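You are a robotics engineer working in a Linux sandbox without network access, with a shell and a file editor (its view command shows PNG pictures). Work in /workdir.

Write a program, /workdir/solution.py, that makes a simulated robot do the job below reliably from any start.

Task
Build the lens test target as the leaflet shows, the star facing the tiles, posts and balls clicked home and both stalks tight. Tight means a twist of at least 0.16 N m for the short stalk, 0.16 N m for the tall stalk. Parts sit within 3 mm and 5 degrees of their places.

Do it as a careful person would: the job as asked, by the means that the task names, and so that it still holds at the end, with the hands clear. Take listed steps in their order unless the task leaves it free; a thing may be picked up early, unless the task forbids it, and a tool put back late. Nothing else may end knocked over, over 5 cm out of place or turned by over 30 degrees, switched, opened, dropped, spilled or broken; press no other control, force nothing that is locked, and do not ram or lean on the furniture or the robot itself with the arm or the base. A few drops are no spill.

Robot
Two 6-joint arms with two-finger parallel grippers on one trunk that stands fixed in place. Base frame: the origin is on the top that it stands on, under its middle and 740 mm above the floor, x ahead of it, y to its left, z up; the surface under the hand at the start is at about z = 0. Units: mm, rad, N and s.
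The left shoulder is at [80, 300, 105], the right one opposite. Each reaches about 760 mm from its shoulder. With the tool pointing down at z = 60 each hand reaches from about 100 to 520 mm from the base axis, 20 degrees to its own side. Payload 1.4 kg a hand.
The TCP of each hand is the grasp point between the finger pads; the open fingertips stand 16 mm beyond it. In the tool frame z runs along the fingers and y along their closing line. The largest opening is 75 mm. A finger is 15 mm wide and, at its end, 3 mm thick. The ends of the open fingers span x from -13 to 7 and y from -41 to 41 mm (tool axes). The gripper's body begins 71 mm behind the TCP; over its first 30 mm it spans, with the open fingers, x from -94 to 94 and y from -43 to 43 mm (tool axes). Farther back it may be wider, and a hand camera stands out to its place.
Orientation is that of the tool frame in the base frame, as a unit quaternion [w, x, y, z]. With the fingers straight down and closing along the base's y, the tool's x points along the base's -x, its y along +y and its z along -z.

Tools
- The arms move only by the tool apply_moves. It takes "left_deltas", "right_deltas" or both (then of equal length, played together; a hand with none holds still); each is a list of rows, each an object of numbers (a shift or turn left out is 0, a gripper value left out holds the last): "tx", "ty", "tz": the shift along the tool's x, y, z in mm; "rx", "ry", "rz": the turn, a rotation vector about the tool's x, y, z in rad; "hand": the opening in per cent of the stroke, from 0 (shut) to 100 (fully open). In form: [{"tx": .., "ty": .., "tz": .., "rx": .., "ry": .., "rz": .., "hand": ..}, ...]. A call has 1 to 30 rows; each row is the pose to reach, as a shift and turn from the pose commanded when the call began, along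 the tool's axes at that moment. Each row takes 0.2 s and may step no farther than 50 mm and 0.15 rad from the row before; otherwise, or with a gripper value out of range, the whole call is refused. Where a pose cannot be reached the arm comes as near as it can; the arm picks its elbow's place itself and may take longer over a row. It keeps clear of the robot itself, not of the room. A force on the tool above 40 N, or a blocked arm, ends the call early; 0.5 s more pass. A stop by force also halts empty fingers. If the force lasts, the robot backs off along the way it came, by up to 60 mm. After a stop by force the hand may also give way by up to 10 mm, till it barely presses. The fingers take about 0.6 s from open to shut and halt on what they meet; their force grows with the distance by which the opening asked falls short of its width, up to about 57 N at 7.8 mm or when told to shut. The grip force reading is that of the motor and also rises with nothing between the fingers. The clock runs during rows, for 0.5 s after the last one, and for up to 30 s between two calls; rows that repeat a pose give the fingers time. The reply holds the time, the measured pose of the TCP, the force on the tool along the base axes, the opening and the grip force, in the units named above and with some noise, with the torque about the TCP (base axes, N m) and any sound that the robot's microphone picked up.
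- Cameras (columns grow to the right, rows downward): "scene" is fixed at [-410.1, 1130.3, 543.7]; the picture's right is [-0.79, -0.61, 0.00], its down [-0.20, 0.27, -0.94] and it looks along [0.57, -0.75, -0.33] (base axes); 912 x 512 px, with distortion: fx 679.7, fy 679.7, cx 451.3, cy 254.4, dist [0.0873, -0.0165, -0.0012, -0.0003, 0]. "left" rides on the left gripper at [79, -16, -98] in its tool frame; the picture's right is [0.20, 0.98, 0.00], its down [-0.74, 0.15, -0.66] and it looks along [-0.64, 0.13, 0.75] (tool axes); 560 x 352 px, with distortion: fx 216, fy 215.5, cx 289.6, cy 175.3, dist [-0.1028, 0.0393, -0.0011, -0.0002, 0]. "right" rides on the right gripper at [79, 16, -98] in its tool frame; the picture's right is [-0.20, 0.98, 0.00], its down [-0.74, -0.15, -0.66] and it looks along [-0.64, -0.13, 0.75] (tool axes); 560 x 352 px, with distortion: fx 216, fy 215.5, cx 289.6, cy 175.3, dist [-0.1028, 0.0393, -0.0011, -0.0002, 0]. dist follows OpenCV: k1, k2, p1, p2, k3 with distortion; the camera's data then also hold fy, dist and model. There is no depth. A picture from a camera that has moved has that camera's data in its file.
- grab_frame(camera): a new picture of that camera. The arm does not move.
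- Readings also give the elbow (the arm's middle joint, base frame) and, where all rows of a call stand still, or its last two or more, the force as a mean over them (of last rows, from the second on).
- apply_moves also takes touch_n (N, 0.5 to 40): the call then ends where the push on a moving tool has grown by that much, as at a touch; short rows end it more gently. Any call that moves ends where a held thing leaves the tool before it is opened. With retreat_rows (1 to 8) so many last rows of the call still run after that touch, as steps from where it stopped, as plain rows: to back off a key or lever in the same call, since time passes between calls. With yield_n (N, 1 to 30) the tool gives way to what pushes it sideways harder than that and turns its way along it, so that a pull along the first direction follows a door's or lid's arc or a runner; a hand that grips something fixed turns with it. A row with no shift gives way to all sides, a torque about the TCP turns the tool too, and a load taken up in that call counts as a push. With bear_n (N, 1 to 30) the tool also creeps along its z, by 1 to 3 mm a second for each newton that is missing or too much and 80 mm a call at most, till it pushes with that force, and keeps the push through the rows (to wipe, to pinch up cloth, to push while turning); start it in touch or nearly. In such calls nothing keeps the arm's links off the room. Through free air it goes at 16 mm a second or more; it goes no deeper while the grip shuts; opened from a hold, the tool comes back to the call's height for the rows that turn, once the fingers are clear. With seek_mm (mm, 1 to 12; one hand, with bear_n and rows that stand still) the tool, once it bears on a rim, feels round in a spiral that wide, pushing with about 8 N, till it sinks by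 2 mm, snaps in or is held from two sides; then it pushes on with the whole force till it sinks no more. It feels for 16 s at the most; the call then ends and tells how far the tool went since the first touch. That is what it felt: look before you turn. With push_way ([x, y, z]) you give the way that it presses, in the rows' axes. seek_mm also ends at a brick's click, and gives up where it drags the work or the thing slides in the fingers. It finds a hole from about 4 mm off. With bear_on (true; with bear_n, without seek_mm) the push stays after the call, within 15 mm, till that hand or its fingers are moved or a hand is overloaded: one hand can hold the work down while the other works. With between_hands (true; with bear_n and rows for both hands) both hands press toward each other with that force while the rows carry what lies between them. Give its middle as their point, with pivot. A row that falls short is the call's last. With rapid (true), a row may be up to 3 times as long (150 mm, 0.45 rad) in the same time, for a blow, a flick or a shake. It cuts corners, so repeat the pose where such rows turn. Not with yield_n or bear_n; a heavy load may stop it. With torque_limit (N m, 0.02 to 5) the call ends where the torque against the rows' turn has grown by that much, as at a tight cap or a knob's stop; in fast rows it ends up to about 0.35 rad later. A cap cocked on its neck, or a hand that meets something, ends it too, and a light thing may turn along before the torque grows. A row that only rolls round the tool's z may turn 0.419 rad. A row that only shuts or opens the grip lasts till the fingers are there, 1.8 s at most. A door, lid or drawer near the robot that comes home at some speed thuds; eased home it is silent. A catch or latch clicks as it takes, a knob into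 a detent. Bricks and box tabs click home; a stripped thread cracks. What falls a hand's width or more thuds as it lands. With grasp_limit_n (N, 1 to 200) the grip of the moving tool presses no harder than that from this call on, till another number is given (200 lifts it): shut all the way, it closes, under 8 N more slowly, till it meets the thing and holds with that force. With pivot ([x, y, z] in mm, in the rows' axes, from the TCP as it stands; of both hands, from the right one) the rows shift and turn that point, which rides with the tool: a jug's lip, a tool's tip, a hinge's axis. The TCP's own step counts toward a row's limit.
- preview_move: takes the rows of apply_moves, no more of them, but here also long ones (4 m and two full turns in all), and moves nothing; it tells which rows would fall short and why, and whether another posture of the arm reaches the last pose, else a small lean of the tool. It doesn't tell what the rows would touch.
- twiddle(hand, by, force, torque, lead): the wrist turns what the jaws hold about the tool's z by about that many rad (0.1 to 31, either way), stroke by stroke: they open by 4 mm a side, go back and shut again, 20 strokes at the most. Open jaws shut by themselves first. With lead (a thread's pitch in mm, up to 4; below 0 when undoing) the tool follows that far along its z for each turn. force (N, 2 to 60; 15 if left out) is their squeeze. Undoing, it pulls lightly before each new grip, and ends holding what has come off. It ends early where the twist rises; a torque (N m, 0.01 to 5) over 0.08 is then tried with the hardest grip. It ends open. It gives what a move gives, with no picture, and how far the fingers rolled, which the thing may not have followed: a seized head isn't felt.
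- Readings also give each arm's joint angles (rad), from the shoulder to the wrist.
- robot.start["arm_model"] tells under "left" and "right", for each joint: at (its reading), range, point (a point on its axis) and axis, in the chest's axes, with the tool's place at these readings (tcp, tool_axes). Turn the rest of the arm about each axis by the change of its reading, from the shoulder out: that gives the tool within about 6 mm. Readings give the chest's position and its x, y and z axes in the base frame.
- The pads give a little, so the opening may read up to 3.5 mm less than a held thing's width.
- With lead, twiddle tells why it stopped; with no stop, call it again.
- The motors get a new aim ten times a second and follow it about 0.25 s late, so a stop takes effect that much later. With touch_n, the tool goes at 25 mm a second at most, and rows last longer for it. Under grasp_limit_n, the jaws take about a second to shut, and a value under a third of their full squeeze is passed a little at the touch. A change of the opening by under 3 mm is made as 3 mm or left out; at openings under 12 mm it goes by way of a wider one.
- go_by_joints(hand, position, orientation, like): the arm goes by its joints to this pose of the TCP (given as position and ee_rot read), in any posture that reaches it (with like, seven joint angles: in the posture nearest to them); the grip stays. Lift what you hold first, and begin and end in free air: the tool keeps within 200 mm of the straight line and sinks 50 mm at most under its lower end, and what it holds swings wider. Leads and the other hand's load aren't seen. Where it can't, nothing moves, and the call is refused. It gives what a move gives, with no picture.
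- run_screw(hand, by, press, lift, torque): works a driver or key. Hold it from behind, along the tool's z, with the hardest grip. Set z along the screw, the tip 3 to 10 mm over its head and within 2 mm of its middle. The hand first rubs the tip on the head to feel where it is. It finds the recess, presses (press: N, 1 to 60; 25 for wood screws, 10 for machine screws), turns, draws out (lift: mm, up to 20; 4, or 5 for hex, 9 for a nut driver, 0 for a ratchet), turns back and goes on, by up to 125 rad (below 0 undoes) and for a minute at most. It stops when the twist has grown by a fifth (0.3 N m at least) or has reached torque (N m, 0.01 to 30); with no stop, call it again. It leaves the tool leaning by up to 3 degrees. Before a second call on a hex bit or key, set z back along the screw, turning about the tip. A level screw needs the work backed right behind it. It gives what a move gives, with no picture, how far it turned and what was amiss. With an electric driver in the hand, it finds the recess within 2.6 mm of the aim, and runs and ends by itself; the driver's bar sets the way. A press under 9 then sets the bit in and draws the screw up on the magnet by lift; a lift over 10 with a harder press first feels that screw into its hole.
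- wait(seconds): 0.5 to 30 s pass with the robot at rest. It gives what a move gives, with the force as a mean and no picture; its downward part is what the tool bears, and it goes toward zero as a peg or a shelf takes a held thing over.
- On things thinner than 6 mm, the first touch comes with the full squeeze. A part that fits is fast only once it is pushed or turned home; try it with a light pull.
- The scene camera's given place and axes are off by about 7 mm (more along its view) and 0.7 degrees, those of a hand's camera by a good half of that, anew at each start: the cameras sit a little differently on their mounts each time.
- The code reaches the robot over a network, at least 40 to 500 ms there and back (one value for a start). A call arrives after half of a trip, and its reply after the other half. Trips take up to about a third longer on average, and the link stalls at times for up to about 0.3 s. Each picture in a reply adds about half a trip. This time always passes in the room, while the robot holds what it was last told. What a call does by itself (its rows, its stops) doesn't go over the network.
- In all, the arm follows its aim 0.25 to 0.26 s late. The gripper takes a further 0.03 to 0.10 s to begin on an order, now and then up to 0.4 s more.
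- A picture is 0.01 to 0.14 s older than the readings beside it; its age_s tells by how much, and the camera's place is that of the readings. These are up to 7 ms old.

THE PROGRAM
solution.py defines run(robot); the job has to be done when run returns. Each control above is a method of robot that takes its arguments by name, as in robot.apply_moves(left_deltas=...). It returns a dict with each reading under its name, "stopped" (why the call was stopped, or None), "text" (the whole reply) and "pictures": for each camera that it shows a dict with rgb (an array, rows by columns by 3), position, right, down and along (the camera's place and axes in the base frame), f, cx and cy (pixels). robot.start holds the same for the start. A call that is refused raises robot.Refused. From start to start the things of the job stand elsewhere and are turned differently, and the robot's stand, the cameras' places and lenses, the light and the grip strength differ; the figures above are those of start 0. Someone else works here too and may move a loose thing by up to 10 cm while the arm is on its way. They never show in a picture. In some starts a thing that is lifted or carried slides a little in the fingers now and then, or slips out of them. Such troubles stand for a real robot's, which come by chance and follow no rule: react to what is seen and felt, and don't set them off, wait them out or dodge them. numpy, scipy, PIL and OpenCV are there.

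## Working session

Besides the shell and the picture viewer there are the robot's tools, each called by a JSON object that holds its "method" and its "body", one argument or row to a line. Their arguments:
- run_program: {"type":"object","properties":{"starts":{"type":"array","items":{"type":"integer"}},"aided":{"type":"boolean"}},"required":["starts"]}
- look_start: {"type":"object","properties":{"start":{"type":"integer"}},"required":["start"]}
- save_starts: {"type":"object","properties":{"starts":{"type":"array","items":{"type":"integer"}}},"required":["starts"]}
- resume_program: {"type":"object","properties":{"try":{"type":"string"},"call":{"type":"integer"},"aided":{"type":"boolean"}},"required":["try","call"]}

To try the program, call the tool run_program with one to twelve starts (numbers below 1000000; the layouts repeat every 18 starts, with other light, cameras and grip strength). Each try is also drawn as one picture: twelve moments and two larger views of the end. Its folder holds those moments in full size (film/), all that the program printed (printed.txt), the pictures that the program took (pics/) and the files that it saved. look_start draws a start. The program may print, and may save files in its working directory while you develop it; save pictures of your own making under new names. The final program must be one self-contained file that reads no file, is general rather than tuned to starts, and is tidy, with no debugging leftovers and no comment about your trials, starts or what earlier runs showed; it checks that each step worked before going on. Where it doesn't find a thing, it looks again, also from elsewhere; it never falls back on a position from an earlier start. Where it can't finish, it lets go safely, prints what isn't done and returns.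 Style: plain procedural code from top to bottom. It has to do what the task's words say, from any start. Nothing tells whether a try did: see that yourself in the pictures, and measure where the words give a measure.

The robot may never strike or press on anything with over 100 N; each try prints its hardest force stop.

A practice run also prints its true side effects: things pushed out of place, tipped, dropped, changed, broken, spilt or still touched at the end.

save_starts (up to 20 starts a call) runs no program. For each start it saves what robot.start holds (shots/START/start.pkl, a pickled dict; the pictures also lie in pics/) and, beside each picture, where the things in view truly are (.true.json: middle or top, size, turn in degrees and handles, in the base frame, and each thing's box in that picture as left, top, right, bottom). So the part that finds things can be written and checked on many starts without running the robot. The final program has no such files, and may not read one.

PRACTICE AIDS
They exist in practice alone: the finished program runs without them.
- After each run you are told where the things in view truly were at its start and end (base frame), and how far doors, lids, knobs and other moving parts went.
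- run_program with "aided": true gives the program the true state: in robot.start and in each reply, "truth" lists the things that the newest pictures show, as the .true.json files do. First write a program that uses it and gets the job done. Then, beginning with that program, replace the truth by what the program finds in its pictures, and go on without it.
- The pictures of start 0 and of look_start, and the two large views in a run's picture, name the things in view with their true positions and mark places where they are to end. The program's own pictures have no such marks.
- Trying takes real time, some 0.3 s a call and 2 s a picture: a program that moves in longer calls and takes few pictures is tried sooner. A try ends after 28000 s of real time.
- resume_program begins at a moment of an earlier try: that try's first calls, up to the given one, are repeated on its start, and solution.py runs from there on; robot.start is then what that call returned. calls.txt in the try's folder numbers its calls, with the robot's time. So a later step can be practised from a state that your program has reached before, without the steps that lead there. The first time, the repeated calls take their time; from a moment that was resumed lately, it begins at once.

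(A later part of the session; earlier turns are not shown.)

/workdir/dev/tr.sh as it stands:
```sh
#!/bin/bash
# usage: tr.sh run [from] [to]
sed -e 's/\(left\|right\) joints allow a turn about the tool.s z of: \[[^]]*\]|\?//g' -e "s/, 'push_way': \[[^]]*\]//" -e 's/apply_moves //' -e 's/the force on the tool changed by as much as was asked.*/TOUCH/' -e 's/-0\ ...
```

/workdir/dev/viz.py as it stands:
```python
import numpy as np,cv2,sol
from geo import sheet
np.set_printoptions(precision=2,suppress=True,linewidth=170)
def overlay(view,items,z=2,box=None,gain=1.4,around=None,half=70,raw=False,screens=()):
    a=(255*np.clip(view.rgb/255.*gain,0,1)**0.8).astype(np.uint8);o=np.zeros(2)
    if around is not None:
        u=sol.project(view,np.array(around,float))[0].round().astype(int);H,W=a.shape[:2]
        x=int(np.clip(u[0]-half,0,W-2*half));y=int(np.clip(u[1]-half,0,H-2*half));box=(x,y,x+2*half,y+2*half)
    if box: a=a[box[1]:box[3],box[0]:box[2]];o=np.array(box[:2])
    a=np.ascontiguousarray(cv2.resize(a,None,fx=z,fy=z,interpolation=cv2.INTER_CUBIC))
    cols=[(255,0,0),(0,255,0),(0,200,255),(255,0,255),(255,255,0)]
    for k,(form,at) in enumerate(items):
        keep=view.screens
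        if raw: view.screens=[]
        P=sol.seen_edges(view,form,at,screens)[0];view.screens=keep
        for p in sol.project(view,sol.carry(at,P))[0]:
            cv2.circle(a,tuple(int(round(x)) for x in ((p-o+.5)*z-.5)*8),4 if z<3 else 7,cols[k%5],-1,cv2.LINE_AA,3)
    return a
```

```bash
cd /workdir/src; cat 40_vision.py 50_calibration.py 70_survey.py; cat ../dev/t_common.py ../dev/t_full.py
```

```text
# ---------------------------------------------------------------- fitting shapes to pictures

def make_view(picture):
    axes = np.array([picture["right"], picture["down"], picture["along"]]).T
    return Record(rgb=np.asarray(picture["rgb"], np.uint8), at=pose(picture["position"], Rotation.from_matrix(axes).as_matrix()),
                  lens=np.array([picture["f"], picture.get("fy", picture["f"]), picture["cx"], picture["cy"]], float),
                  bend=np.asarray(picture.get("dist", np.zeros(5)), float), screens=[])


def pixels(view, flat):
    """Pixels of points on the camera's plane at distance 1."""
    k1, k2, p1, p2, k3 = view.bend
    x, y = flat[..., 0], flat[..., 1]
    square = x * x + y * y
    gain = 1 + square * (k1 + square * (k2 + square * k3)) + 2 * (p1 * y + p2 * x)
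    return np.stack([x * gain + p2 * square, y * gain + p1 * square], -1) * view.lens[:2] + view.lens[2:]


def project(view, points, border=4):
    """Pixels of points, and which of them lie in the picture."""
    local = (points - view.at[:3, 3]) @ view.at[:3, :3]
    flat = np.clip(local[..., :2] / np.maximum(local[..., 2:], 1), -2, 2)
    spots = pixels(view, flat)
    size = np.array(view.rgb.shape[1::-1])
    return spots, (local[..., 2] > 15) & ((spots > border) & (spots < size - 1 - border)).all(-1)


def read_at(image, spots):
    """An image's values at any array of pixels."""
    flat = spots.reshape(-1, 2).astype(np.float32)
    padded = np.resize(flat, (len(flat) // 1024 + 1, 1024, 2)) if len(flat) else np.zeros((1, 1, 2), np.float32)
    values = cv2.remap(image, padded, None, cv2.INTER_LINEAR, borderMode=cv2.BORDER_REPLICATE)
    return values.reshape((-1,) + image.shape[2:])[:len(flat)].reshape(spots.shape[:-1] + image.shape[2:]).astype(np.float32)


def unscreened(view, points, screens, grow=1.0):
    """Which points the camera sees past the screens (pairs of shape and pose)."""
    seen = np.ones(len(points), bool)
    for form, at in screens if len(points) else ():
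        back = inverse(at)
        seen &= ~screened(form, carry(back, view.at[:3, 3]), carry(back, points), grow)
    return seen


def seen_edges(view, form, at, screens=()):
    """The edge points of a shape that a view should show, in the shape's frame."""
    eye = carry(inverse(at), view.at[:3, 3])
    points, ways, shades, contour = outline(form, eye, view.lens[0])
    keep = np.flatnonzero(project(view, carry(at, points))[1])
    if len(form.solids) > 1 and len(keep):
        keep = keep[~screened(form, eye, eye + (points[keep] - eye) * (3 if form.silhouette else 1), -0.25)]
    keep = keep[unscreened(view, carry(at, points[keep]), view.screens + list(screens))]
    return points[keep], ways[keep], shades[keep], contour[keep]


def find_edges(view, points, ways, shades, reach):
    """Searches across each expected edge. Gives the normal of the plane through the camera and the edge found,
    scaled so that it measures pixels, and a weight for how clear that edge is."""
    rot, focal = view.at[:3, :3], view.lens[0]
    local, ways = (points - view.at[:3, 3]) @ rot, ways @ rot
    flat = local[:, :2] / local[:, 2:]
    along = unit(ways[:, :2] - flat * ways[:, 2:])
    across = np.c_[-along[:, 1], along[:, 0]]
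    offsets = np.arange(-reach - 1.5, reach + 1.51, 0.5)
    grid = across[:, None, None] * offsets[:, None, None] + along[:, None, None] * np.array([-1.2, 0, 1.2])[:, None]
    profile = read_at(view.rgb, pixels(view, flat[:, None, None] + grid / focal)).mean(2)
    slope = (profile[:, 4:] + profile[:, 3:-1] - profile[:, 1:-3] - profile[:, :-4]) / 2
    strength = np.where(shades[:, None] != 0, np.maximum(slope.mean(2) * shades[:, None], 0), np.sqrt((slope ** 2).mean(2)))
    middle, offsets = strength[:, 1:-1], offsets[3:-3]
    merit = ((middle >= strength[:, :-2]) & (middle > strength[:, 2:])) * np.sqrt(middle) * np.exp(-(offsets / reach) ** 2 / 1.3)
    best, index = merit.argmax(1), np.arange(len(points))
    before, peak, after = (strength[index, best + k] for k in range(3))
    found = offsets[best] + np.clip(0.25 * (before - after) / np.minimum(before - 2 * peak + after, -1e-6), -0.5, 0.5)
    normals = np.c_[across, -(across * flat).sum(1) - found / focal] * focal / local[:, 2:]
    return normals @ rot.T, (merit.max(1) > 0) * np.clip((peak - 2.5) / 7, 0, 1)


def belief(shift, angle):
    """The information of a pose known to so many mm and degrees along the outer axes."""
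    return np.diag(1 / np.r_[np.ones(3) * shift, np.ones(3) * angle * DEG] ** 2)


def carried_over(lever):
    """Turns a small step of a pose into the step at a point that lies a lever away."""
    return np.block([[np.eye(3), np.cross(lever, np.eye(3))], [np.zeros((3, 3)), np.eye(3)]])


EDGE_NOISE = 0.7


def fit_shape(form, at, views, reaches, prior, anchor=None, screens=(), slack=0.01):
    """Moves a shape until its edges meet those in the views, searching by each of the reaches (pixels) in turn.

    The prior ties its middle to the anchor (its first pose, if none is given); slack is how far each camera may lie off.
    The result holds the pose, the information won, the number of edge points in view and the share that was met."""
    anchor = at if anchor is None else anchor
    offsets = np.zeros((len(views), 3))
    result = Record(at=at, info=np.zeros((6, 6)), count=0, support=0.0)
    for reach in reaches:
        looks = []
        for view, offset in zip(views, offsets):
            points, ways, shades, _ = seen_edges(view, form, shifted(at, offset), screens)
            if len(points) > 3:
                normals, weights = find_edges(view, carry(at, points) + offset, ways @ at[:3, :3].T, shades, reach)
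                looks.append((points, normals, normals @ view.at[:3, 3], weights, offset))
        if not looks:
            return result
        if form.round_z:
            axis = np.r_[0, 0, 0, at[:3, 2]]
            anchor = pose(anchor[:3, 3], swing(at[:3, 2], anchor[:3, 2]) @ at[:3, :3])
        for _ in range(3):
            lever = carried_over(at[:3, :3] @ form.centre)
            tie = lever.T @ prior @ lever + (1e8 * np.outer(axis, axis) if form.round_z else 0)
            pull = lever.T @ prior @ gap(anchor @ pose(form.centre), at @ pose(form.centre))
            info, met, updates = 0, [], []
            for points, normals, levels, weights, offset in looks:
                levers = points @ at[:3, :3].T
                misses = ((levers + at[:3, 3] + offset) * normals).sum(1) - levels
                slopes = np.c_[normals, np.cross(levers, normals)]
                trusted = slopes.T * weights / (1 + (2.5 * misses / reach) ** 2) ** 2 / EDGE_NOISE ** 2
                own, push = trusted @ slopes, -trusted @ misses
                give = np.linalg.inv(own[:3, :3] + np.eye(3) / slack ** 2)
                free = give @ (push[:3] - offset / slack ** 2)
                info, pull = info + own - own[:, :3] @ give @ own[:3], pull + push - own[:, :3] @ free
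                met.extend(weights * np.exp(-(misses / 0.9) ** 2))
                updates.append((offset, free, give @ own[:3]))
            step = np.linalg.solve(info + tie, pull)
            at = nudge(at, step)
            for offset, free, coupling in updates:
                offset += free - coupling @ step
        result = Record(at=at, info=info, count=len(met), support=np.mean(met))
    return result


def fits(form, starts, views, reaches, prior, anchor=None, screens=()):
    """The best supported of the fits from several first poses."""
    results = [fit_shape(form, at, views, reaches, prior, anchor, screens) for at in starts]
    return max(results, key=lambda result: result.support)


# ---------------------------------------------------------------- calibrating the arms

def camera_pose(arm, joints, play):
    return true_tool(arm, joints, play) @ arm.mount


ARM_NOISE = np.linalg.inv(belief(0.4, 0.1))


def calibrate(arm):
    """Finds the faults of an arm's readings that best explain its sightings of the base."""
    for _ in range(3):
        info, pull = np.diag(FAULT_SPREAD ** -2.0), -arm.fault / FAULT_SPREAD ** 2
        for sight in arm.sightings:
            camera = camera_pose(arm, sight.joints, sight.play)
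            miss = gap(sight.base, camera @ sight.seen)
            lever = carried_over(sight.base[:3, 3] - camera[:3, 3])
            trust = np.linalg.inv(sight.noise + lever @ ARM_NOISE @ lever.T)
            trust = trust / (1 + miss @ trust @ miss / 40)
            slopes = fault_slopes(arm, sight.joints, sight.play, sight.base[:3, 3])
            info, pull = info + slopes.T @ trust @ slopes, pull + slopes.T @ trust @ miss
        arm.doubt = np.linalg.inv(info)
        arm.fault = arm.fault + arm.doubt @ pull


# ---------------------------------------------------------------- looking round

# Joints of the right arm (the left mirrors them) from which its camera sees all of its side of the table.
LOOKOUTS = np.array([[0.7, -0.6, 2.0, 1.3, 0.4, -0.6], [0.2, 0.2, 1.5, 1.3, 0.6, -1.6], [-0.1, 0.0, 1.6, 1.3, 0.3, -1.8],
                     [-0.6, -0.7, 2.1, 1.4, 0.5, -1.9], [-0.4, 0.1, 1.4, 1.0, -0.5, -1.9], [-1.0, 0.3, 1.3, 1.4, 0.5, -1.9],
                     [-1.7, 0.2, 1.6, 1.4, 0.9, -1.6], [-0.7, -0.7, 2.1, 1.3, -0.5, 0.9], [1.6, 0.0, 1.8, 1.4, -0.8, 1.9],
                     [0.0, -0.4, 2.2, 1.1, -0.8, 1.9]])
UNSEEN = shape([block((-300, 900), (-900, 900), (0, 145), spacing=5000),
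                solid([(x + 0.28 * z, y, z) for x in (435, 900) for y in (-900, 900) for z in (0, 330)], spacing=5000)])


def aim_view(arm, view):
    """Sets a hand camera's view where the arm's calibration puts it."""
    tool = true_tool(arm, view.joints, view.play)
    view.at = tool @ arm.mount
    view.screens = [(fingers(arm.name, view.width), tool)] + view.blockers


def snap(world, arm):
    view = make_view(world.robot.grab_frame(camera=arm.name)["pictures"][arm.name])
    view.hand, view.joints, view.play, view.width = arm.name, arm.joints, arm.play, arm.width
    view.blockers = arm_shapes(arm)[:1] + arm_shapes(world.arms[OTHER[arm.name]]) + world.trunk
    aim_view(arm, view)
    return view


def is_parked(arm):
    return np.abs(arm.joints - mirrored(arm.name, PARKED)).max() < 0.1


def park(world, arm):
    if not is_parked(arm):
        travel(world, arm, mirrored(arm.name, PARKED))


def tour(world, arm, stray=0.0):
    """Pictures from the lookouts of one arm, or from poses that stray so far from them."""
    park(world, world.arms[OTHER[arm.name]])
    views, obstacles = [], obstacles_for(world, arm)
    for number, joints in enumerate(LOOKOUTS):
        joints = within_range(mirrored(arm.name, joints) + world.dice.uniform(-stray, stray, 6)) if stray else mirrored(arm.name, joints)
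        if not stray or arm_room(arm, joints[None], hand_spheres(arm.name, 35), obstacles)[0] > 20:
            with contextlib.suppress(NoWay):
                travel(world, arm, joints, 35 if number % 3 == 0 else 13)
                views.append(snap(world, arm))
    return views


def viewpoints(world, arm, target, near, far):
    """Joints, picked at random, from which the camera sees a point past all known things; and the camera's poses."""
    ways = unit(world.dice.normal(size=(1500, 3)) + 0.5 * EZ)
    ways[:, 2] = np.abs(ways[:, 2])
    rot = swing(EZ, -ways) @ turn(world.dice.uniform(-np.pi, np.pi, (len(ways), 1)) * EZ) @ turn(-18 * DEG * EX)
    cameras = pose(target + ways * world.dice.uniform(near, far, (len(ways), 1)), rot)
    joints, margin = joints_for(arm, cameras @ inverse(arm.mount))
    keep, obstacles = np.flatnonzero(margin > 0.12)[:200], obstacles_for(world, arm)
    keep = keep[arm_room(arm, joints[keep], hand_spheres(arm.name, 13), obstacles, 30) > 28] if len(keep) else keep
    lines = target + ways[keep, None] * np.linspace(45, near, 16)[:, None]
    keep = keep[room(lines, np.zeros(16), obstacles) > 2] if len(keep) else keep
    return joints[keep], cameras[keep]


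def look_round(world, target):
    """Pictures of a place from several sides, taken with the fingers well above whatever may lie there."""
    views, ways = [], np.zeros((1, 3))
    for arm in sorted(world.arms.values(), key=lambda arm: np.linalg.norm(arm_foot(arm.name) - target)):
        if len(views) > 3:
            break
        park(world, world.arms[OTHER[arm.name]])
        joints, cameras = viewpoints(world, arm, target, 220, 420)
        sights = unit(cameras[:, :3, 3] - target)
        merits = (arm_chain(arm.name, joints)[0][:, 2, 3] > 130) * (sights[:, 2] > 0.55) / np.linalg.norm(cameras[:, :3, 3] - target, axis=1)
        for _ in range(min(4 - len(views) // 2, np.count_nonzero(merits))):
            index = (merits * cdist(sights, ways).min(1)).argmax()
            ways = np.vstack([ways, sights[index]])
            with contextlib.suppress(NoWay):
                travel(world, arm, joints[index], 13)
                views.append(snap(world, arm))
    return views


def new_world(robot):
    trunk = [(POLE, np.eye(4))] + [(PEDESTAL, pose(arm_foot(hand))) for hand in SIDE]
    arms = {hand: Record(name=hand, fault=np.zeros(len(FAULT_SPREAD)), mount=camera_mount(hand), sightings=[], load=None,
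                         grasp=None, joints=read_joints(hand, robot.start), aim=None, play=0.0) for hand in SIDE}
    world = Record(robot=robot, arms=arms, trunk=trunk, fixtures=trunk, floors=[(UNSEEN, np.eye(4))],
                   parts=new_parts(), snaps=0, dice=np.random.default_rng(1))
    note(world, robot.start)
    return world


def rise(world):
    """Leans both arms back, which lifts the hands straight off whatever they stand over."""
    for arm in world.arms.values():
        lean = np.clip(arm.joints[1] + 0.6, 0, 0.4) * np.eye(6)[1]
        follow(world, arm, np.linspace(arm.joints, arm.joints - lean, 20))
import pickle as _pk, time as _tm, os as _os, json as _js
_log = open('trace.txt', 'w'); _N = [0, 0]
def _fmt(a):
    if isinstance(a, (float, np.floating)): return '%.2f' % a
    if isinstance(a, np.ndarray): return '[' + ' '.join('%.1f' % x for x in a.ravel()) + ']'
    return str(a)
def trace(*a, view=None, items=()):
    tag = ''
    if view is not None:
        _N[1] += 1; tag = ' <v%d>' % _N[1]; _os.makedirs('v', exist_ok=True)
        d = {k: x for k, x in vars(view).items() if k not in ('tint', 'screens', 'blockers')}
        names = {id(BASE): 'BASE'}; names.update({id(p.form): p.name for p in _W[0].parts})
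        _pk.dump((d, view.screens[0][1], [(names.get(id(f), f), at) for f, at in items]), open('v/%d.pkl' % _N[1], 'wb'))
    _log.write('%d ' % _N[0] + ' '.join(map(_fmt, a)) + tag + '\n'); _log.flush()
class _Proxy:
    def __init__(s, r): s._r = r; s.start = r.start; s.Refused = r.Refused; s.f = open('replies.txt', 'w'); s.p = open('calls.pkl', 'wb')
    def __getattr__(s, k):
        def call(**kw):
            t = _tm.time(); r = getattr(s._r, k)(**kw); _N[0] += 1
            _pk.dump((_N[0], k, kw, {a: b for a, b in r.items() if a != 'pictures'}), s.p); s.p.flush()
            opt = {a: b for a, b in kw.items() if not a.endswith('deltas')}
            s.f.write('#%d %s %s (%.1fs real)\n%s\n' % (_N[0], k, opt, _tm.time() - t, r['text'])); s.f.flush()
            extra = [l for l in r['text'].splitlines() if not l.startswith(('clock', 'left_', 'right_', 'chest'))]
            if k != 'grab_frame':
                h = 'left' if 'left_deltas' in kw or kw.get('hand') == 'left' else 'right'
                if opt or r['stopped'] or len(extra) > 1: trace('   >', k, opt, 'F', np.array(r[h + '_force']), 'w', r[h + '_width'], '|'.join(extra)[:330])
            return r
        return call
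_W = [None]
def _save(world, tag):
    r = world.robot; world.robot = None; _os.makedirs('w', exist_ok=True)
    _pk.dump((world, _N[0]), open('w/%d.pkl' % _N[0], 'wb')); world.robot = r; trace('== saved', tag)
def _renew(world):
    olds = {p.name: p for p in world.parts}; world.parts = []
    for new in new_parts():
        old = olds[new.name]; keep = {k: getattr(old, k) for k in ('at', 'placed', 'last', 'plan', 'fast', 'shunned') if hasattr(old, k)}
        keep.setdefault('fast', old.placed and old.kind in FASTENINGS)
        old.__dict__.pop('grips', None); old.__dict__.update(vars(new), **keep); world.parts.append(old); grips_of(old)
    world.mat = getattr(world, 'mat', world.base); world.snaps = getattr(world, 'snaps', 0)
    world.trunk = [(POLE, np.eye(4))] + [(PEDESTAL, pose(arm_foot(hand))) for hand in SIDE]
    world.floors = [(TABLE, np.eye(4)), (MAT, world.mat), (HOLDERS, world.mat), (BASE, world.base)]
    world.fixtures = world.trunk + [(LEAFLET, world.mat), (OUTSKIRTS, world.mat)]
    return world
def _load(path, robot):
    world, n = _pk.load(open(path, 'rb')); world.robot = robot; _N[0] = n; _renew(world)
    for arm in world.arms.values(): arm.joints = read_joints(arm.name, robot.start) if 'left_position' in robot.start else arm.joints
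    return world
_CFG = _js.load(open('/workdir/dev/cfg.json')) if _os.path.exists('/workdir/dev/cfg.json') else {}
import traceback as _tb
_run,_survey,_new_world,_build_in=run,survey,new_world,build_in
def run(robot):
    global survey,new_world,build_in
    robot=_Proxy(robot)
    def new_world(robot):
        _W[0]=_load(_CFG['resume'],robot) if _CFG.get('resume') else _new_world(robot)
        return _W[0]
    if _CFG.get('resume'): survey=lambda world: None
    def build_in(world,part):
        k=world.parts.index(part)
        if k>_CFG.get('upto',99): raise Failed('enough')
        if k in _CFG.get('parts',range(18)) and not (part.placed and (part.fast or part.kind not in FASTENINGS)): _build_in(world,part)
    try: _run(robot)
    except Exception:
        trace(_tb.format_exc().replace('\n','\n%d '%_N[0]));print('CRASH',_tb.format_exc()[-200:])
    _save(_W[0],'end')
```

```bash
cd /workdir/dev; W=190 ./tr.sh 028_start26 460 625 | grep -v "settle\|creep" | head -120; cat show.py
```

```text
460 == saved star chart
460 PLAN star chart right 6.58 meet [0 -68.6 54.4] [0.0 0.3 -0.9]
461 get clear 2
464 spot star chart 0.19 0.66 [1.6 -0.3 0.8 -0.4 -0.8 -0.4] <v97>
466    > {'touch_n': 12} F [0.9 -1.2 1.5] w 20.40 
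469 in hand 0.74 87 [-1.1 -0.3 -0.3 -0.1 0.7 0.3] free 0.83 [-0.5 -3.2 -3.8 -2.1 0.7 -0.3] <v98>
471 in hand 0.76 79 [0.7 1.2 0.6 0.7 -0.6 0.6] free 0.77 [-0.5 1.8 1.0 1.1 -0.4 1.5] <v99>
474 spot star chart 0.17 0.92 [1.0 -0.1 -0.8 -0.2 0 0.2] <v100>
476    > {'touch_n': 12} F [-3.1 3.6 -1.7] w 19.90 
482 in hand 0.82 111 [-0.2 0.3 0.5 0 0 0.1] free 0.84 [-0.7 0 1.0 -0.3 -0.2 -0.2] <v101>
487 base 0.86 77 [-1.0 -1.2 -0.9 -0.1 0.2 0.1] <v102>
487 base 0.70 417 [-0.6 0.4 -0.1 0 0.2 0] <v103>
487 in hand 0.50 203 [-0.3 -0.5 -1.0 -0.5 0.2 0] free 0.56 [-0.1 1.4 -3.0 0.8 0 0] <v104>
487 SLID
487 witness <v105>
492 over [2.4 -3.6 104.2 -1.2 -1.0 0.1] F [3.1 2.5 12.9] -> 111.19
495 base 0.91 63 [-2.5 0.2 0.6 0 0.2 0] <v106>
495 base 0.72 409 [-0.5 0 -0.1 0 0.2 0.1] <v107>
495 in hand 0.50 208 [-0.1 1.2 0.3 0.5 0.1 -0.2] free 0.66 [0.5 3.6 -2.5 3.4 -0.1 -0.3] <v108>
495 SLID
495 witness <v109>
500 over [-1.4 -2.4 103.6 -0.8 -0.2 -0.1] F [2.0 1.2 10.5] -> 109.08
506 over [-0.6 -0.8 102.5 -0.4 -0.1 0.3] F [4.0 -0.4 10.3] -> 107.83
512 over [1.5 -13.6 106.3 -3.1 -1.1 -1.5] F [0.7 -4.1 11.9] -> 113.07
515 base 0.80 40 [2.6 -1.4 0.9 -0.2 -0.2 0.3] <v110>
515 base 0.72 386 [-0.6 0.1 0 0 0.3 0] <v111>
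515 in hand 0.48 201 [0.2 1.3 -0.1 0.2 0.1 0.3] free 0.49 [-0.8 13.4 -4.1 7.1 0.6 0.3] <v112>
515 witness <v113>
520 over [3.7 -3.9 102.6 -1.1 -1.1 -0.2] F [1.5 0.4 1.7] -> 102.58
526 over [1.6 -0.7 98.7 0 -0.4 -0.2] F [6.5 -1.1 2.0] -> 98.66
527 over [2.9 -9.5 92.3 -2.5 -1.5 -0.9] F [-2.8 0.6 7.5] -> 96.17
527 over [2.9 -9.5 92.3 -2.5 -1.5 -0.9] F [-2.8 0.6 7.5] -> 96.17
527 over [2.9 -9.5 92.3 -2.5 -1.5 -0.9] F [-2.8 0.6 7.5] -> 96.17
528   press 3 [-2.0 -0.3 -1.5] joints off [-0.4 -3.6 9.6 -11.1 12.6 -3.8] trim [11.1 -12.6 3.8] lead 9.79
529   press 6 [4.8 -2.1 8.5] joints off [1.2 -0.8 1.4 -1.5 9.5 -8.3] trim [12.6 -22.1 12.1] lead 20.29
529 over [2.1 3.4 91.4 0.9 -0.2 0.2] F [4.8 -2.1 8.5] -> 95.61
530 over [1.0 0.6 113.9 0.1 -0.3 0.1] F [1.5 -0.4 0.4] -> 113.86
535 over [2.1 -1.8 100.1 -0.3 -0.6 -0.3] F [4.7 -0.5 2.4] -> 100.40
536 over [4.2 -7.2 92.5 -1.8 -1.6 -0.6] F [1.0 -0.1 8.7] -> 97.08
536 over [4.2 -7.2 92.5 -1.8 -1.6 -0.6] F [1.0 -0.1 8.7] -> 97.08
536 over [4.2 -7.2 92.5 -1.8 -1.6 -0.6] F [1.0 -0.1 8.7] -> 97.08
537   press 3 [-2.6 0.6 -2.3] joints off [0.9 -7.2 15.1 -12.6 14.4 -13.8] trim [12.6 -14.4 13.8] lead 9.68
538   press 6 [-3.1 0.7 0.4] joints off [-1.2 0.7 -1.8 3.1 18.6 -10.5] trim [9.5 -33.0 24.2] lead 20.29
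538 over [3.0 5.0 91.4 1.4 -0.4 0.4] F [-3.1 0.7 0.4] -> 91.42
539 over [4.1 0.2 116.1 0.1 -1.2 0.1] F [-6.0 2.3 -5.6] -> 116.14
542 base 0.89 69 [-0.8 -0.5 -0.2 0 0 0.1] <v114>
542 base 0.75 410 [0 -0.9 -0.8 -0.1 0 -0.1] <v115>
542 in hand 0.44 237 [0.2 1.5 -1.0 0.5 0.4 0.6] free 0.42 [0.6 0.7 -3.7 0.9 0.2 0.7] <v116>
542 witness <v117>
547 over [0.7 -3.6 103.4 -0.9 -0.5 -0.2] F [3.9 -0.8 9.8] -> 108.59
553 over [4.6 -2.9 100.1 -0.6 -0.8 -0.1] F [-4.9 1.5 -4.0] -> 100.06
554 over [5.1 -7.6 91.8 -2.0 -1.7 -0.5] F [2.4 -0.6 10.8] -> 97.85
554 over [5.1 -7.6 91.8 -2.0 -1.7 -0.5] F [2.4 -0.6 10.8] -> 97.85
554 over [5.1 -7.6 91.8 -2.0 -1.7 -0.5] F [2.4 -0.6 10.8] -> 97.85
555   press 3 [2.9 -1.4 1.4] joints off [2.6 7.9 -6.6 6.7 19.1 -16.0] trim [-6.7 -19.1 16.0] lead 9.73
556   press 6 [3.6 -0.3 6.3] joints off [-0.2 6.0 -5.1 1.0 16.2 -10.2] trim [-7.7 -35.3 26.2] lead 16.77
556 over [4.2 4.3 91.4 1.3 -0.3 0.4] F [3.6 -0.3 6.3] -> 94.16
557 over [0.9 1.1 113.3 0.3 -0.2 0] F [-7.6 1.7 -5.5] -> 113.35
562 over [-2.3 -1.1 97.2 -0.1 0.7 0.1] F [3.6 -1.9 2.0] -> 97.21
563 over [-1.9 -9.0 89.9 -2.3 0 -0.4] F [1.3 -0.7 10.5] -> 95.62
563 over [-1.9 -9.0 89.9 -2.3 0 -0.4] F [1.3 -0.7 10.5] -> 95.62
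563 over [-1.9 -9.0 89.9 -2.3 0 -0.4] F [1.3 -0.7 10.5] -> 95.62
564   press 3 [-7.4 1.9 -5.7] joints off [-3.6 -1.2 5.9 6.6 12.1 2.7] trim [-6.6 -12.1 -2.7] lead 9.72
565   press 6 [3.9 -1.8 8.4] joints off [-3.0 2.1 -2.2 10.8 11.4 2.3] trim [-17.3 -23.5 -4.9] lead 17.21
565 over [-2.0 4.1 89.4 1.3 0.8 0.5] F [3.9 -1.8 8.4] -> 93.44
566 over [1.8 -0.4 113.8 0.2 -0.5 0.2] F [-4.0 0.2 -3.8] -> 113.79
568 base 0.69 38 [-0.1 -0.4 0.5 -0.1 0.2 0.1] <v118>
568 base 0.75 406 [0 -0.3 -0.9 0 0 0] <v119>
568 in hand 0.41 239 [-0.2 0.9 0.1 0.2 1.1 0.9] free 0.42 [-0.8 1.3 5.8 0.9 1.9 1.2] <v120>
568 witness <v121>
573 over [1.6 -1.3 99.3 -0.3 -0.5 -0.4] F [-1.1 -0.5 -1.7] -> 99.29
574 over [3.0 -7.3 90.1 -1.8 -1.3 -1.1] F [1.5 0.8 5.5] -> 92.51
574 over [3.0 -7.3 90.1 -1.8 -1.3 -1.1] F [1.5 0.8 5.5] -> 92.51
574 over [3.0 -7.3 90.1 -1.8 -1.3 -1.1] F [1.5 0.8 5.5] -> 92.51
575   press 3 [5.4 -1.9 3.6] joints off [0.6 6.1 -9.3 6.1 1.9 -19.0] trim [-6.1 -1.9 19.0] lead 9.75
576   press 6 [-2.8 -0.5 1.9] joints off [0.1 5.8 -11.3 3.6 5.8 -10.5] trim [-9.7 -7.6 29.6] lead 18.49
576 over [3.1 2.2 89.1 0.8 -0.3 0] F [-2.8 -0.5 1.9] -> 89.07
577 over [0.1 -0.4 117.0 -0.1 -0.4 -0.4] F [-6.7 1.6 -5.6] -> 116.96
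582 over [2.9 -1.7 99.8 -0.2 -0.4 -0.1] F [4.7 -2.0 2.3] -> 100.03
583 over [4.3 -9.2 90.9 -2.1 -1.4 -1.0] F [4.1 -1.2 9.6] -> 96.16
583 over [4.3 -9.2 90.9 -2.1 -1.4 -1.0] F [4.1 -1.2 9.6] -> 96.16
583 over [4.3 -9.2 90.9 -2.1 -1.4 -1.0] F [4.1 -1.2 9.6] -> 96.16
584   press 3 [-3.1 -0.5 -4.3] joints off [-1.3 5.4 -6.9 3.8 18.1 -15.3] trim [-3.8 -18.1 15.3] lead 9.70
585   press 6 [-3.6 0.6 -1.7] joints off [-2.4 7.7 -13.0 6.2 18.3 -7.0] trim [-9.9 -36.4 22.3] lead 17.29
585 over [3.6 3.7 90.9 1.4 -0.3 0.4] F [-3.6 0.6 -1.7] -> 90.94
586 over [1.6 -1.0 115.7 0.1 -0.3 -0.2] F [-5.0 1.7 -4.7] -> 115.70
591 over [1.0 -1.8 101.1 -0.5 -0.5 -0.1] F [5.2 -1.5 5.4] -> 103.32
595 base 0.85 41 [-0.7 -0.5 -0.3 0 0 0.1] <v122>
595 base 0.66 401 [-0.5 0.5 0.1 0 0.1 0] <v123>
595 in hand 0.45 208 [0 0.2 -0.4 0.6 1.2 0.8] free 0.48 [-1.9 2.6 -2.5 0.7 3.0 1.7] <v124>
595 SLID
595 witness <v125>
600 over [0.4 0.4 96.9 0.2 0.1 -0.1] F [5.8 -1.8 3.6] -> 97.90
601 over [3.2 -8.4 88.1 -2.0 -1.3 -1.1] F [4.0 -1.9 8.5] -> 92.59
601 over [3.2 -8.4 88.1 -2.0 -1.3 -1.1] F [4.0 -1.9 8.5] -> 92.59
601 over [3.2 -8.4 88.1 -2.0 -1.3 -1.1] F [4.0 -1.9 8.5] -> 92.59
602   press 3 [-4.6 1.1 -4.1] joints off [0.9 -2.4 7.3 -3.9 8.0 -10.0] trim [3.9 -8.0 10.0] lead 10.04
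603   press 6 [4.4 -2.9 7.7] joints off [3.4 -0.7 3.2 1.1 0 -14.0] trim [2.8 -7.9 24.0] lead 20.12
603 over [0.5 2.9 87.8 0.7 0 -0.2] F [4.4 -2.9 7.7] -> 91.55
604 over [1.5 -0.3 115.7 -0.3 -0.6 -0.2] F [-6.6 1.6 -4.8] -> 115.69
609 over [1.1 -2.4 98.9 -0.6 -0.3 -0.3] F [6.8 -2.1 3.7] -> 100.00
610 over [3.9 -7.2 89.0 -1.9 -1.3 -0.6] F [4.0 -1.9 7.6] -> 92.89
610 over [3.9 -7.2 89.0 -1.9 -1.3 -0.6] F [4.0 -1.9 7.6] -> 92.89
610 over [3.9 -7.2 89.0 -1.9 -1.3 -0.6] F [4.0 -1.9 7.6] -> 92.89
611   press 3 [-3.9 -0.1 -2.2] joints off [-1.2 -5.0 12.2 -18.5 13.7 -1.5] trim [18.5 -13.7 1.5] lead 9.94
612   press 6 [-3.3 -1.4 -0.3] joints off [1.6 4.5 -7.0 4.4 8.0 -14.6] trim [14.2 -21.7 16.1] lead 21.89
612 over [3.1 3.5 88.3 0.9 -0.3 0.1] F [-3.3 -1.4 -0.3] -> 88.34
613 over [3.1 1.0 114.8 0.2 -0.6 0.5] F [-5.7 2.1 -3.8] -> 114.82
618 over [1.2 -1.4 97.9 -0.4 -0.4 0] F [3.7 -1.7 3.2] -> 98.68
619 over [3.2 -6.9 87.8 -1.6 -1.3 -0.5] F [5.1 -0.8 7.6] -> 91.71
619 over [3.2 -6.9 87.8 -1.6 -1.3 -0.5] F [5.1 -0.8 7.6] -> 91.71
619 over [3.2 -6.9 87.8 -1.6 -1.3 -0.5] F [5.1 -0.8 7.6] -> 91.71
620   press 3 [-1.8 0.2 -3.7] joints off [-2.2 -4.8 13.1 -17.4 13.7 -4.7] trim [17.4 -13.7 4.7] lead 10.13
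621   press 6 [5.8 -2.6 6.8] joints off [-1.2 -3.7 6.4 -6.5 11.9 -13.1] trim [23.9 -25.6 17.8] lead 22.27
621 over [2.4 3.0 86.8 1.0 -0.6 0] F [5.8 -2.6 6.8] -> 89.99
622 over [-0.2 -0.3 114.3 0.1 -0.2 0] F [6.2 -1.8 2.6] -> 114.66
622 TROUBLE star chart the star chart does not go in
622 == saved star chart
# usage: show.py run v1 v2 ... [-z zoom] [-c cols] [-crop]
import sys,pickle,glob,__main__
import sol
from sol import *
from viz import *
forms={p.name:p.form for p in new_parts()};forms['BASE']=BASE
def load(run,k):
    d,tool,items=pickle.load(open(glob.glob(f'/workdir/runs/{run}*/v/{k}.pkl')[0],'rb'))
    v=Record(**d);v.screens=[(fingers(v.hand,v.width),tool)];v.blockers=[]
    return v,[(forms[f] if isinstance(f,str) else f,at) for f,at in items],tool
if __name__=='__main__':
    a=sys.argv[2:];z=1.5;c=2;crop=0;raw=False;ks=[]
    while a:
        x=a.pop(0)
        if x=='-z': z=float(a.pop(0))
        elif x=='-c': c=int(a.pop(0))
        elif x=='-crop': crop=int(a.pop(0))
        elif x=='-raw': raw=True
        else: ks.append(x)
    ims=[]
    for k in ks:
        run=sys.argv[1]
        if ':' in k: run,k=k.split(':')
        v,items,tool=load(run,k)
        im=overlay(v,[] if raw else items,z=z,around=carry(items[-1][1],items[-1][0].centre) if crop else None,half=crop,screens=items[-1:] if False else ())
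        cv2.putText(im,k,(4,16),0,.6,(255,255,0),2);ims.append(im)
    sheet(ims,c)
```

```bash
cd /workdir/dev; export OMP_NUM_THREADS=1; python3 show.py 028_start26 116 117 120 121 -z 1.7
```

```text
(no output)
```

View /tmp/a.png

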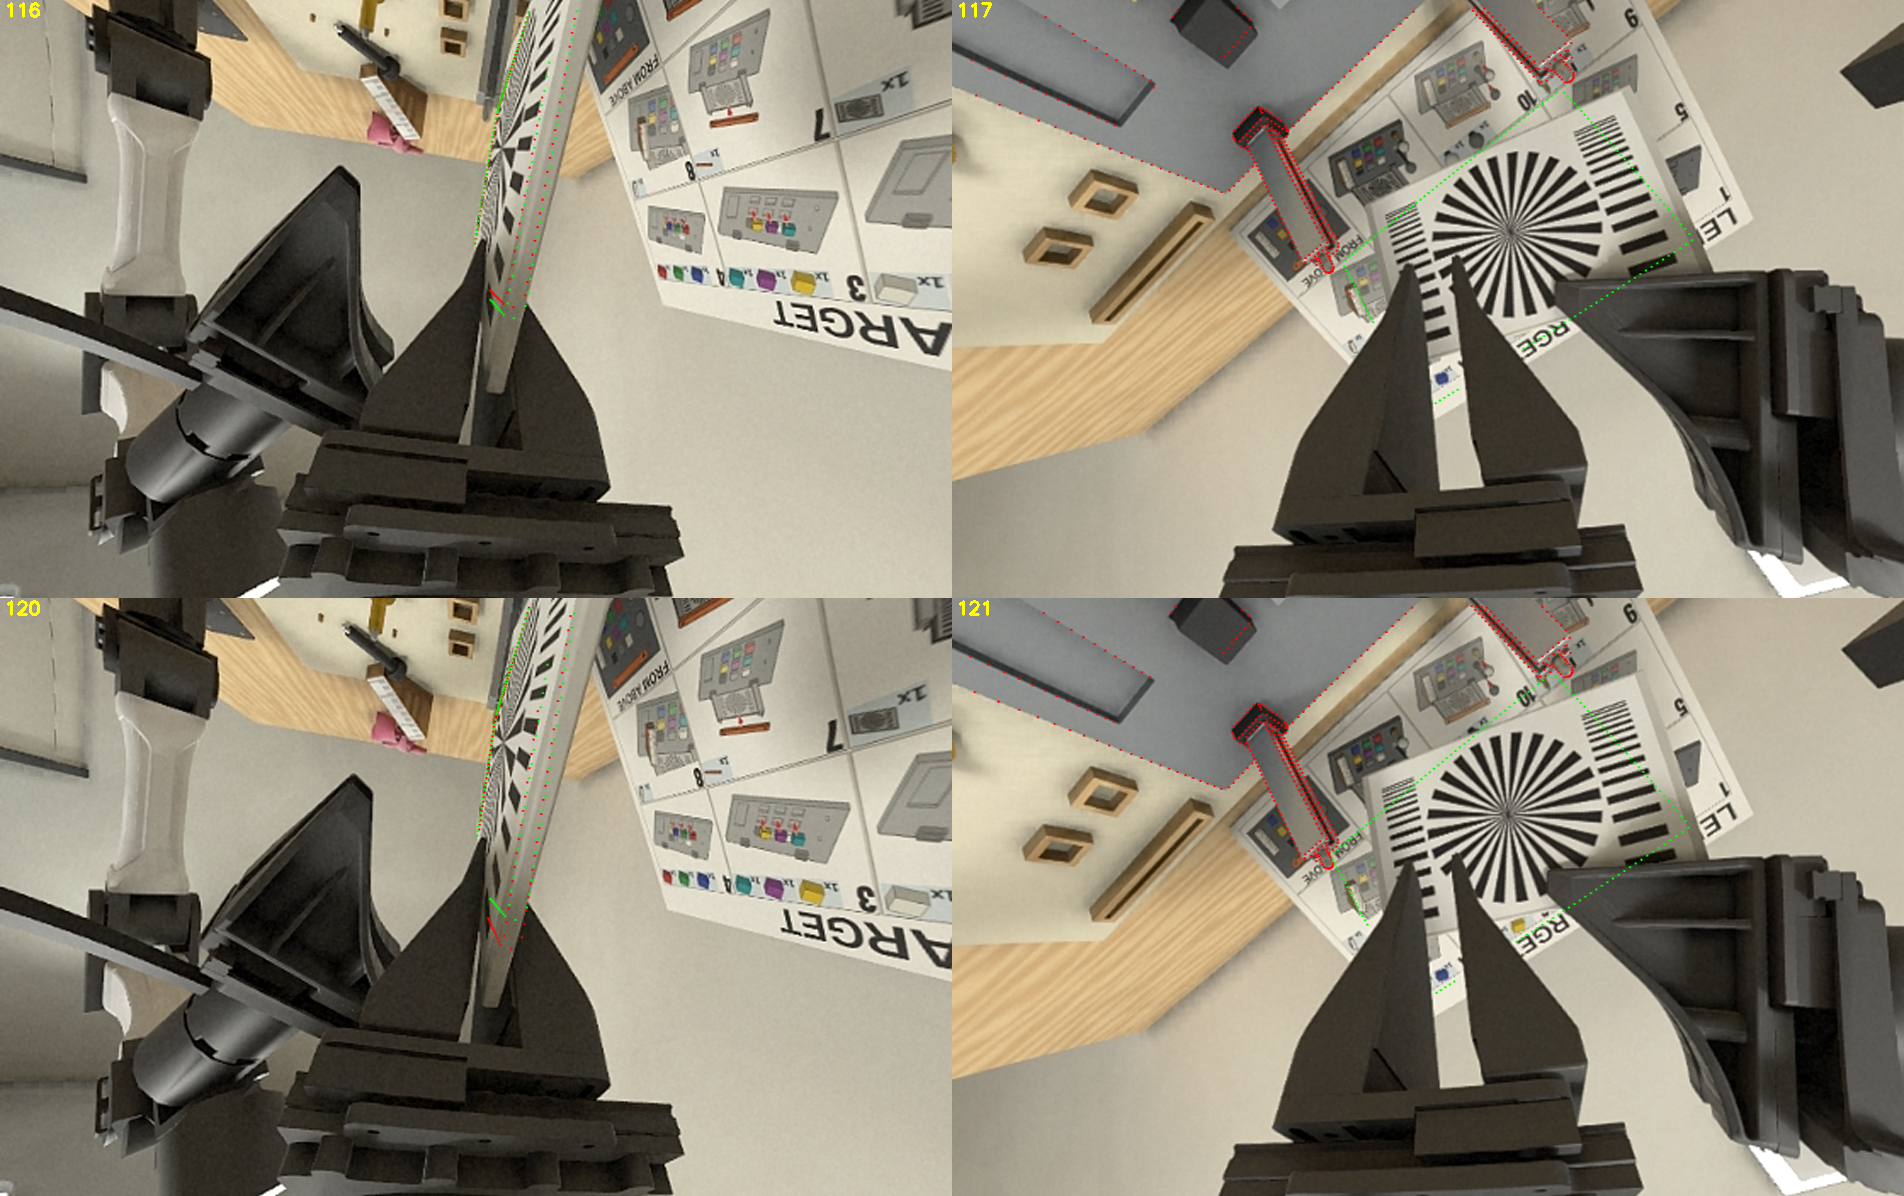

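```bash
cd /workdir/dev; export OMP_NUM_THREADS=1; python3 show.py 028_start26 101 105 109 113 -z 1.7; cat ../src/20_solids.py
```

```text
# ---------------------------------------------------------------- solids and their edges

def edge_points(start, end, first, second, sharp, spacing):
    """Rows of point, direction, the two faces' normals and sharpness along an edge."""
    length = np.linalg.norm(end - start)
    count = max(1, int(round(length / spacing)))
    inset = min(0.5, (1.0 + 0.5 * spacing) / length) if count > 1 else 0.5
    points = start + np.linspace(inset, 1 - inset, count)[:, None] * (end - start)
    return np.hstack([points, np.tile(np.r_[unit(np.cross(first, second)), first, second, sharp], (count, 1))])


def solid(corners, bevel=0.0, spacing=2.5, shade=0, colour=None):
    """A convex solid: the hull of the corners, grown by the bevel's radius.

    Edge points lie spacing apart (None: it has none). shade is 1 where the picture is known to be brighter
    beyond its outline."""
    corners = np.asarray(corners, float)
    hull = ConvexHull(corners)
    planes, face = np.unique(hull.equations.round(5) + 0.0, axis=0, return_inverse=True)
    edges = [np.zeros((0, 13))]
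    for i, j in itertools.product(range(len(face)), range(3)) if spacing else ():
        first, second = planes[face[i], :3], planes[face[hull.neighbors[i, j]], :3]
        if face[i] < face[hull.neighbors[i, j]] and first @ second < 0.99999:
            start, end = corners[np.delete(hull.simplices[i], j)]
            edges.append(edge_points(start, end, first, second, first @ second < 0.6, spacing))
    return Record(planes=planes - [0, 0, 0, bevel], edges=np.vstack(edges), bevel=bevel, shade=shade, colour=colour,
                  corners=corners, low=corners.min(0) - bevel, high=corners.max(0) + bevel, ball=False)


def block(x, y, z, bevel=0.0, **more):
    return solid(list(itertools.product(*[(low + bevel, high - bevel) for low, high in (x, y, z)])), bevel, **more)


def prism(section, half_width, **more):
    """A solid with the same section in x and z all along y."""
    return solid([(x, y, z) for y in (-half_width, half_width) for x, z in section], **more)


def ring(radius, z, centre=(0, 0), count=32):
    angle = np.arange(count) * 2 * np.pi / count
    return np.c_[centre[0] + radius * np.cos(angle), centre[1] + radius * np.sin(angle), np.full(count, z)]


def drum(profile, centre=(0, 0), bevel=0.0, **more):
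    """A turned solid about z from pairs of height and radius."""
    heights = np.clip([z for z, _ in profile], profile[0][0] + bevel, profile[-1][0] - bevel)
    count = 32 if profile[0][1] > 5 else 16
    return solid(np.vstack([ring(radius - bevel, z, centre, count) for z, (_, radius) in zip(heights, profile)]), bevel, **more)


def globe(centre, radius, colour=None):
    return Record(planes=None, edges=np.zeros((0, 13)), bevel=radius, shade=0, colour=colour,
                  corners=centre[None], low=centre - radius, high=centre + radius, ball=True)


def moved(piece, shift):
    """A copy of a solid that lies a shift away."""
    planes = None if piece.ball else np.c_[piece.planes[:, :3], piece.planes[:, 3] - piece.planes[:, :3] @ shift]
    return Record(**dict(vars(piece), planes=planes, edges=piece.edges + np.r_[shift, np.zeros(10)], corners=piece.corners + shift,
                         low=piece.low + shift, high=piece.high + shift))


def rim(corners, depth, spacing=4.0, shade=-1):
    """The edge of a hollow in a face; the corners run anticlockwise."""
    corners = np.asarray(corners, float)
    normal = unit(np.cross(corners[1] - corners[0], corners[2] - corners[1]))
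    edges = [edge_points(a, b, normal, unit(np.cross(normal, b - a)), 1, spacing)
             for a, b in zip(corners, np.roll(corners, -1, 0)) if np.linalg.norm(b - a) > 1.3]
    return Record(edges=np.vstack(edges), bevel=0.0, shade=shade, depth=depth)


def mark(corners, shade):
    """The edge of a bright (1) or dark (-1) patch on a face, which shows from all sides."""
    return rim(corners, 1000, 3, shade)


def oblong(x, y, z, length, width):
    return np.array([[x + i * length / 2, y + j * width / 2, z] for i, j in ((1, -1), (1, 1), (-1, 1), (-1, -1))])


def shape(solids, rims=(), round_z=False, silhouette=False):
    """A rigid thing made of solids. round_z: it looks the same however it is turned about its z.
    silhouette: only its outermost edges show."""
    pieces = list(solids) + list(rims)
    counts = [len(piece.edges) for piece in pieces]
    edges = np.vstack([piece.edges for piece in pieces])
    low, high = np.min([s.low for s in solids], 0), np.max([s.high for s in solids], 0)
    return Record(solids=list(solids), rims=list(rims), point=edges[:, :3], way=edges[:, 3:6], first=edges[:, 6:9], second=edges[:, 9:12],
                  sharp=edges[:, 12] > 0, bevel=np.repeat([piece.bevel for piece in pieces], counts),
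                  shade=np.repeat([piece.shade for piece in pieces], counts),
                  depth=np.repeat([getattr(piece, "depth", 0.0) for piece in pieces], counts),
                  low=low, high=high, centre=(low + high) / 2, radius=np.linalg.norm(high - low) / 2,
                  round_z=round_z, silhouette=silhouette)


def outline(form, eye, focal):
    """The edges of a shape that face an eye in its own frame: points, directions, shades, and which are its contour."""
    sight = eye - form.point
    distance = np.linalg.norm(sight, axis=1)
    sight = sight / distance[:, None]
    first, second = (form.first * sight).sum(1), (form.second * sight).sum(1)
    contour = (first > 0) != (second > 0)
    keep = contour | ((np.minimum(first, second) > 0.15) & form.sharp)
    wall = second * form.depth * focal / distance
    keep = np.where(form.depth > 0, (first > 0.1) & ((wall < -0.4) | (wall > 1.8)), keep)
    way = (form.way * np.where(first > 0, 1, -1)[:, None])[keep]
    outward = np.where(contour[keep, None], unit(np.cross(way, sight[keep])), unit(form.first + form.second)[keep])
    shade = np.where(contour | (form.depth > 0), form.shade, 0)
    parts = [(form.point[keep] + form.bevel[keep, None] * outward, way, shade[keep], (contour & (form.depth == 0))[keep])]
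    for ball in form.solids:
        if ball.ball:
            sight = eye - ball.corners[0]
            sine = min(ball.bevel / np.linalg.norm(sight), 0.99)
            radial = ring(1, 0, count=56) @ swing(EZ, sight + 1e-6).T
            points = ball.corners[0] + ball.bevel * (radial * np.sqrt(1 - sine ** 2) + unit(sight) * sine)
            parts.append((points, np.cross(unit(sight), radial), np.zeros(56), np.ones(56, bool)))
    return [np.concatenate(column) for column in zip(*parts)]


def screened(form, eye, points, grow):
    """Which points a shape, grown by so much, hides from an eye; all in the shape's frame."""
    rays = points - eye
    lengths = (rays * rays).sum(1)

    def passes(centre, radius):
        nearest = eye + rays * np.clip(rays @ (centre - eye) / lengths, 0, 1)[:, None]
        return ((nearest - centre) ** 2).sum(1) < radius ** 2

    hidden = np.zeros(len(points), bool)
    near = np.flatnonzero(passes(form.centre, form.radius + abs(grow)))
    for piece in form.solids if len(near) else ():
        if piece.ball:
            hidden |= passes(piece.corners[0], piece.bevel + grow)
            continue
        slope = rays[near] @ piece.planes[:, :3].T
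        cut = (grow - piece.planes[:, 3] - piece.planes[:, :3] @ eye) / np.where(np.abs(slope) < 1e-9, 1e-9, slope)
        enter, leave = np.where(slope <= -1e-9, cut, 0).max(1), np.where(slope > -1e-9, cut, 1).min(1)
        hidden[near] |= np.maximum(enter, 0) < np.minimum(leave, 1)
    return hidden
```

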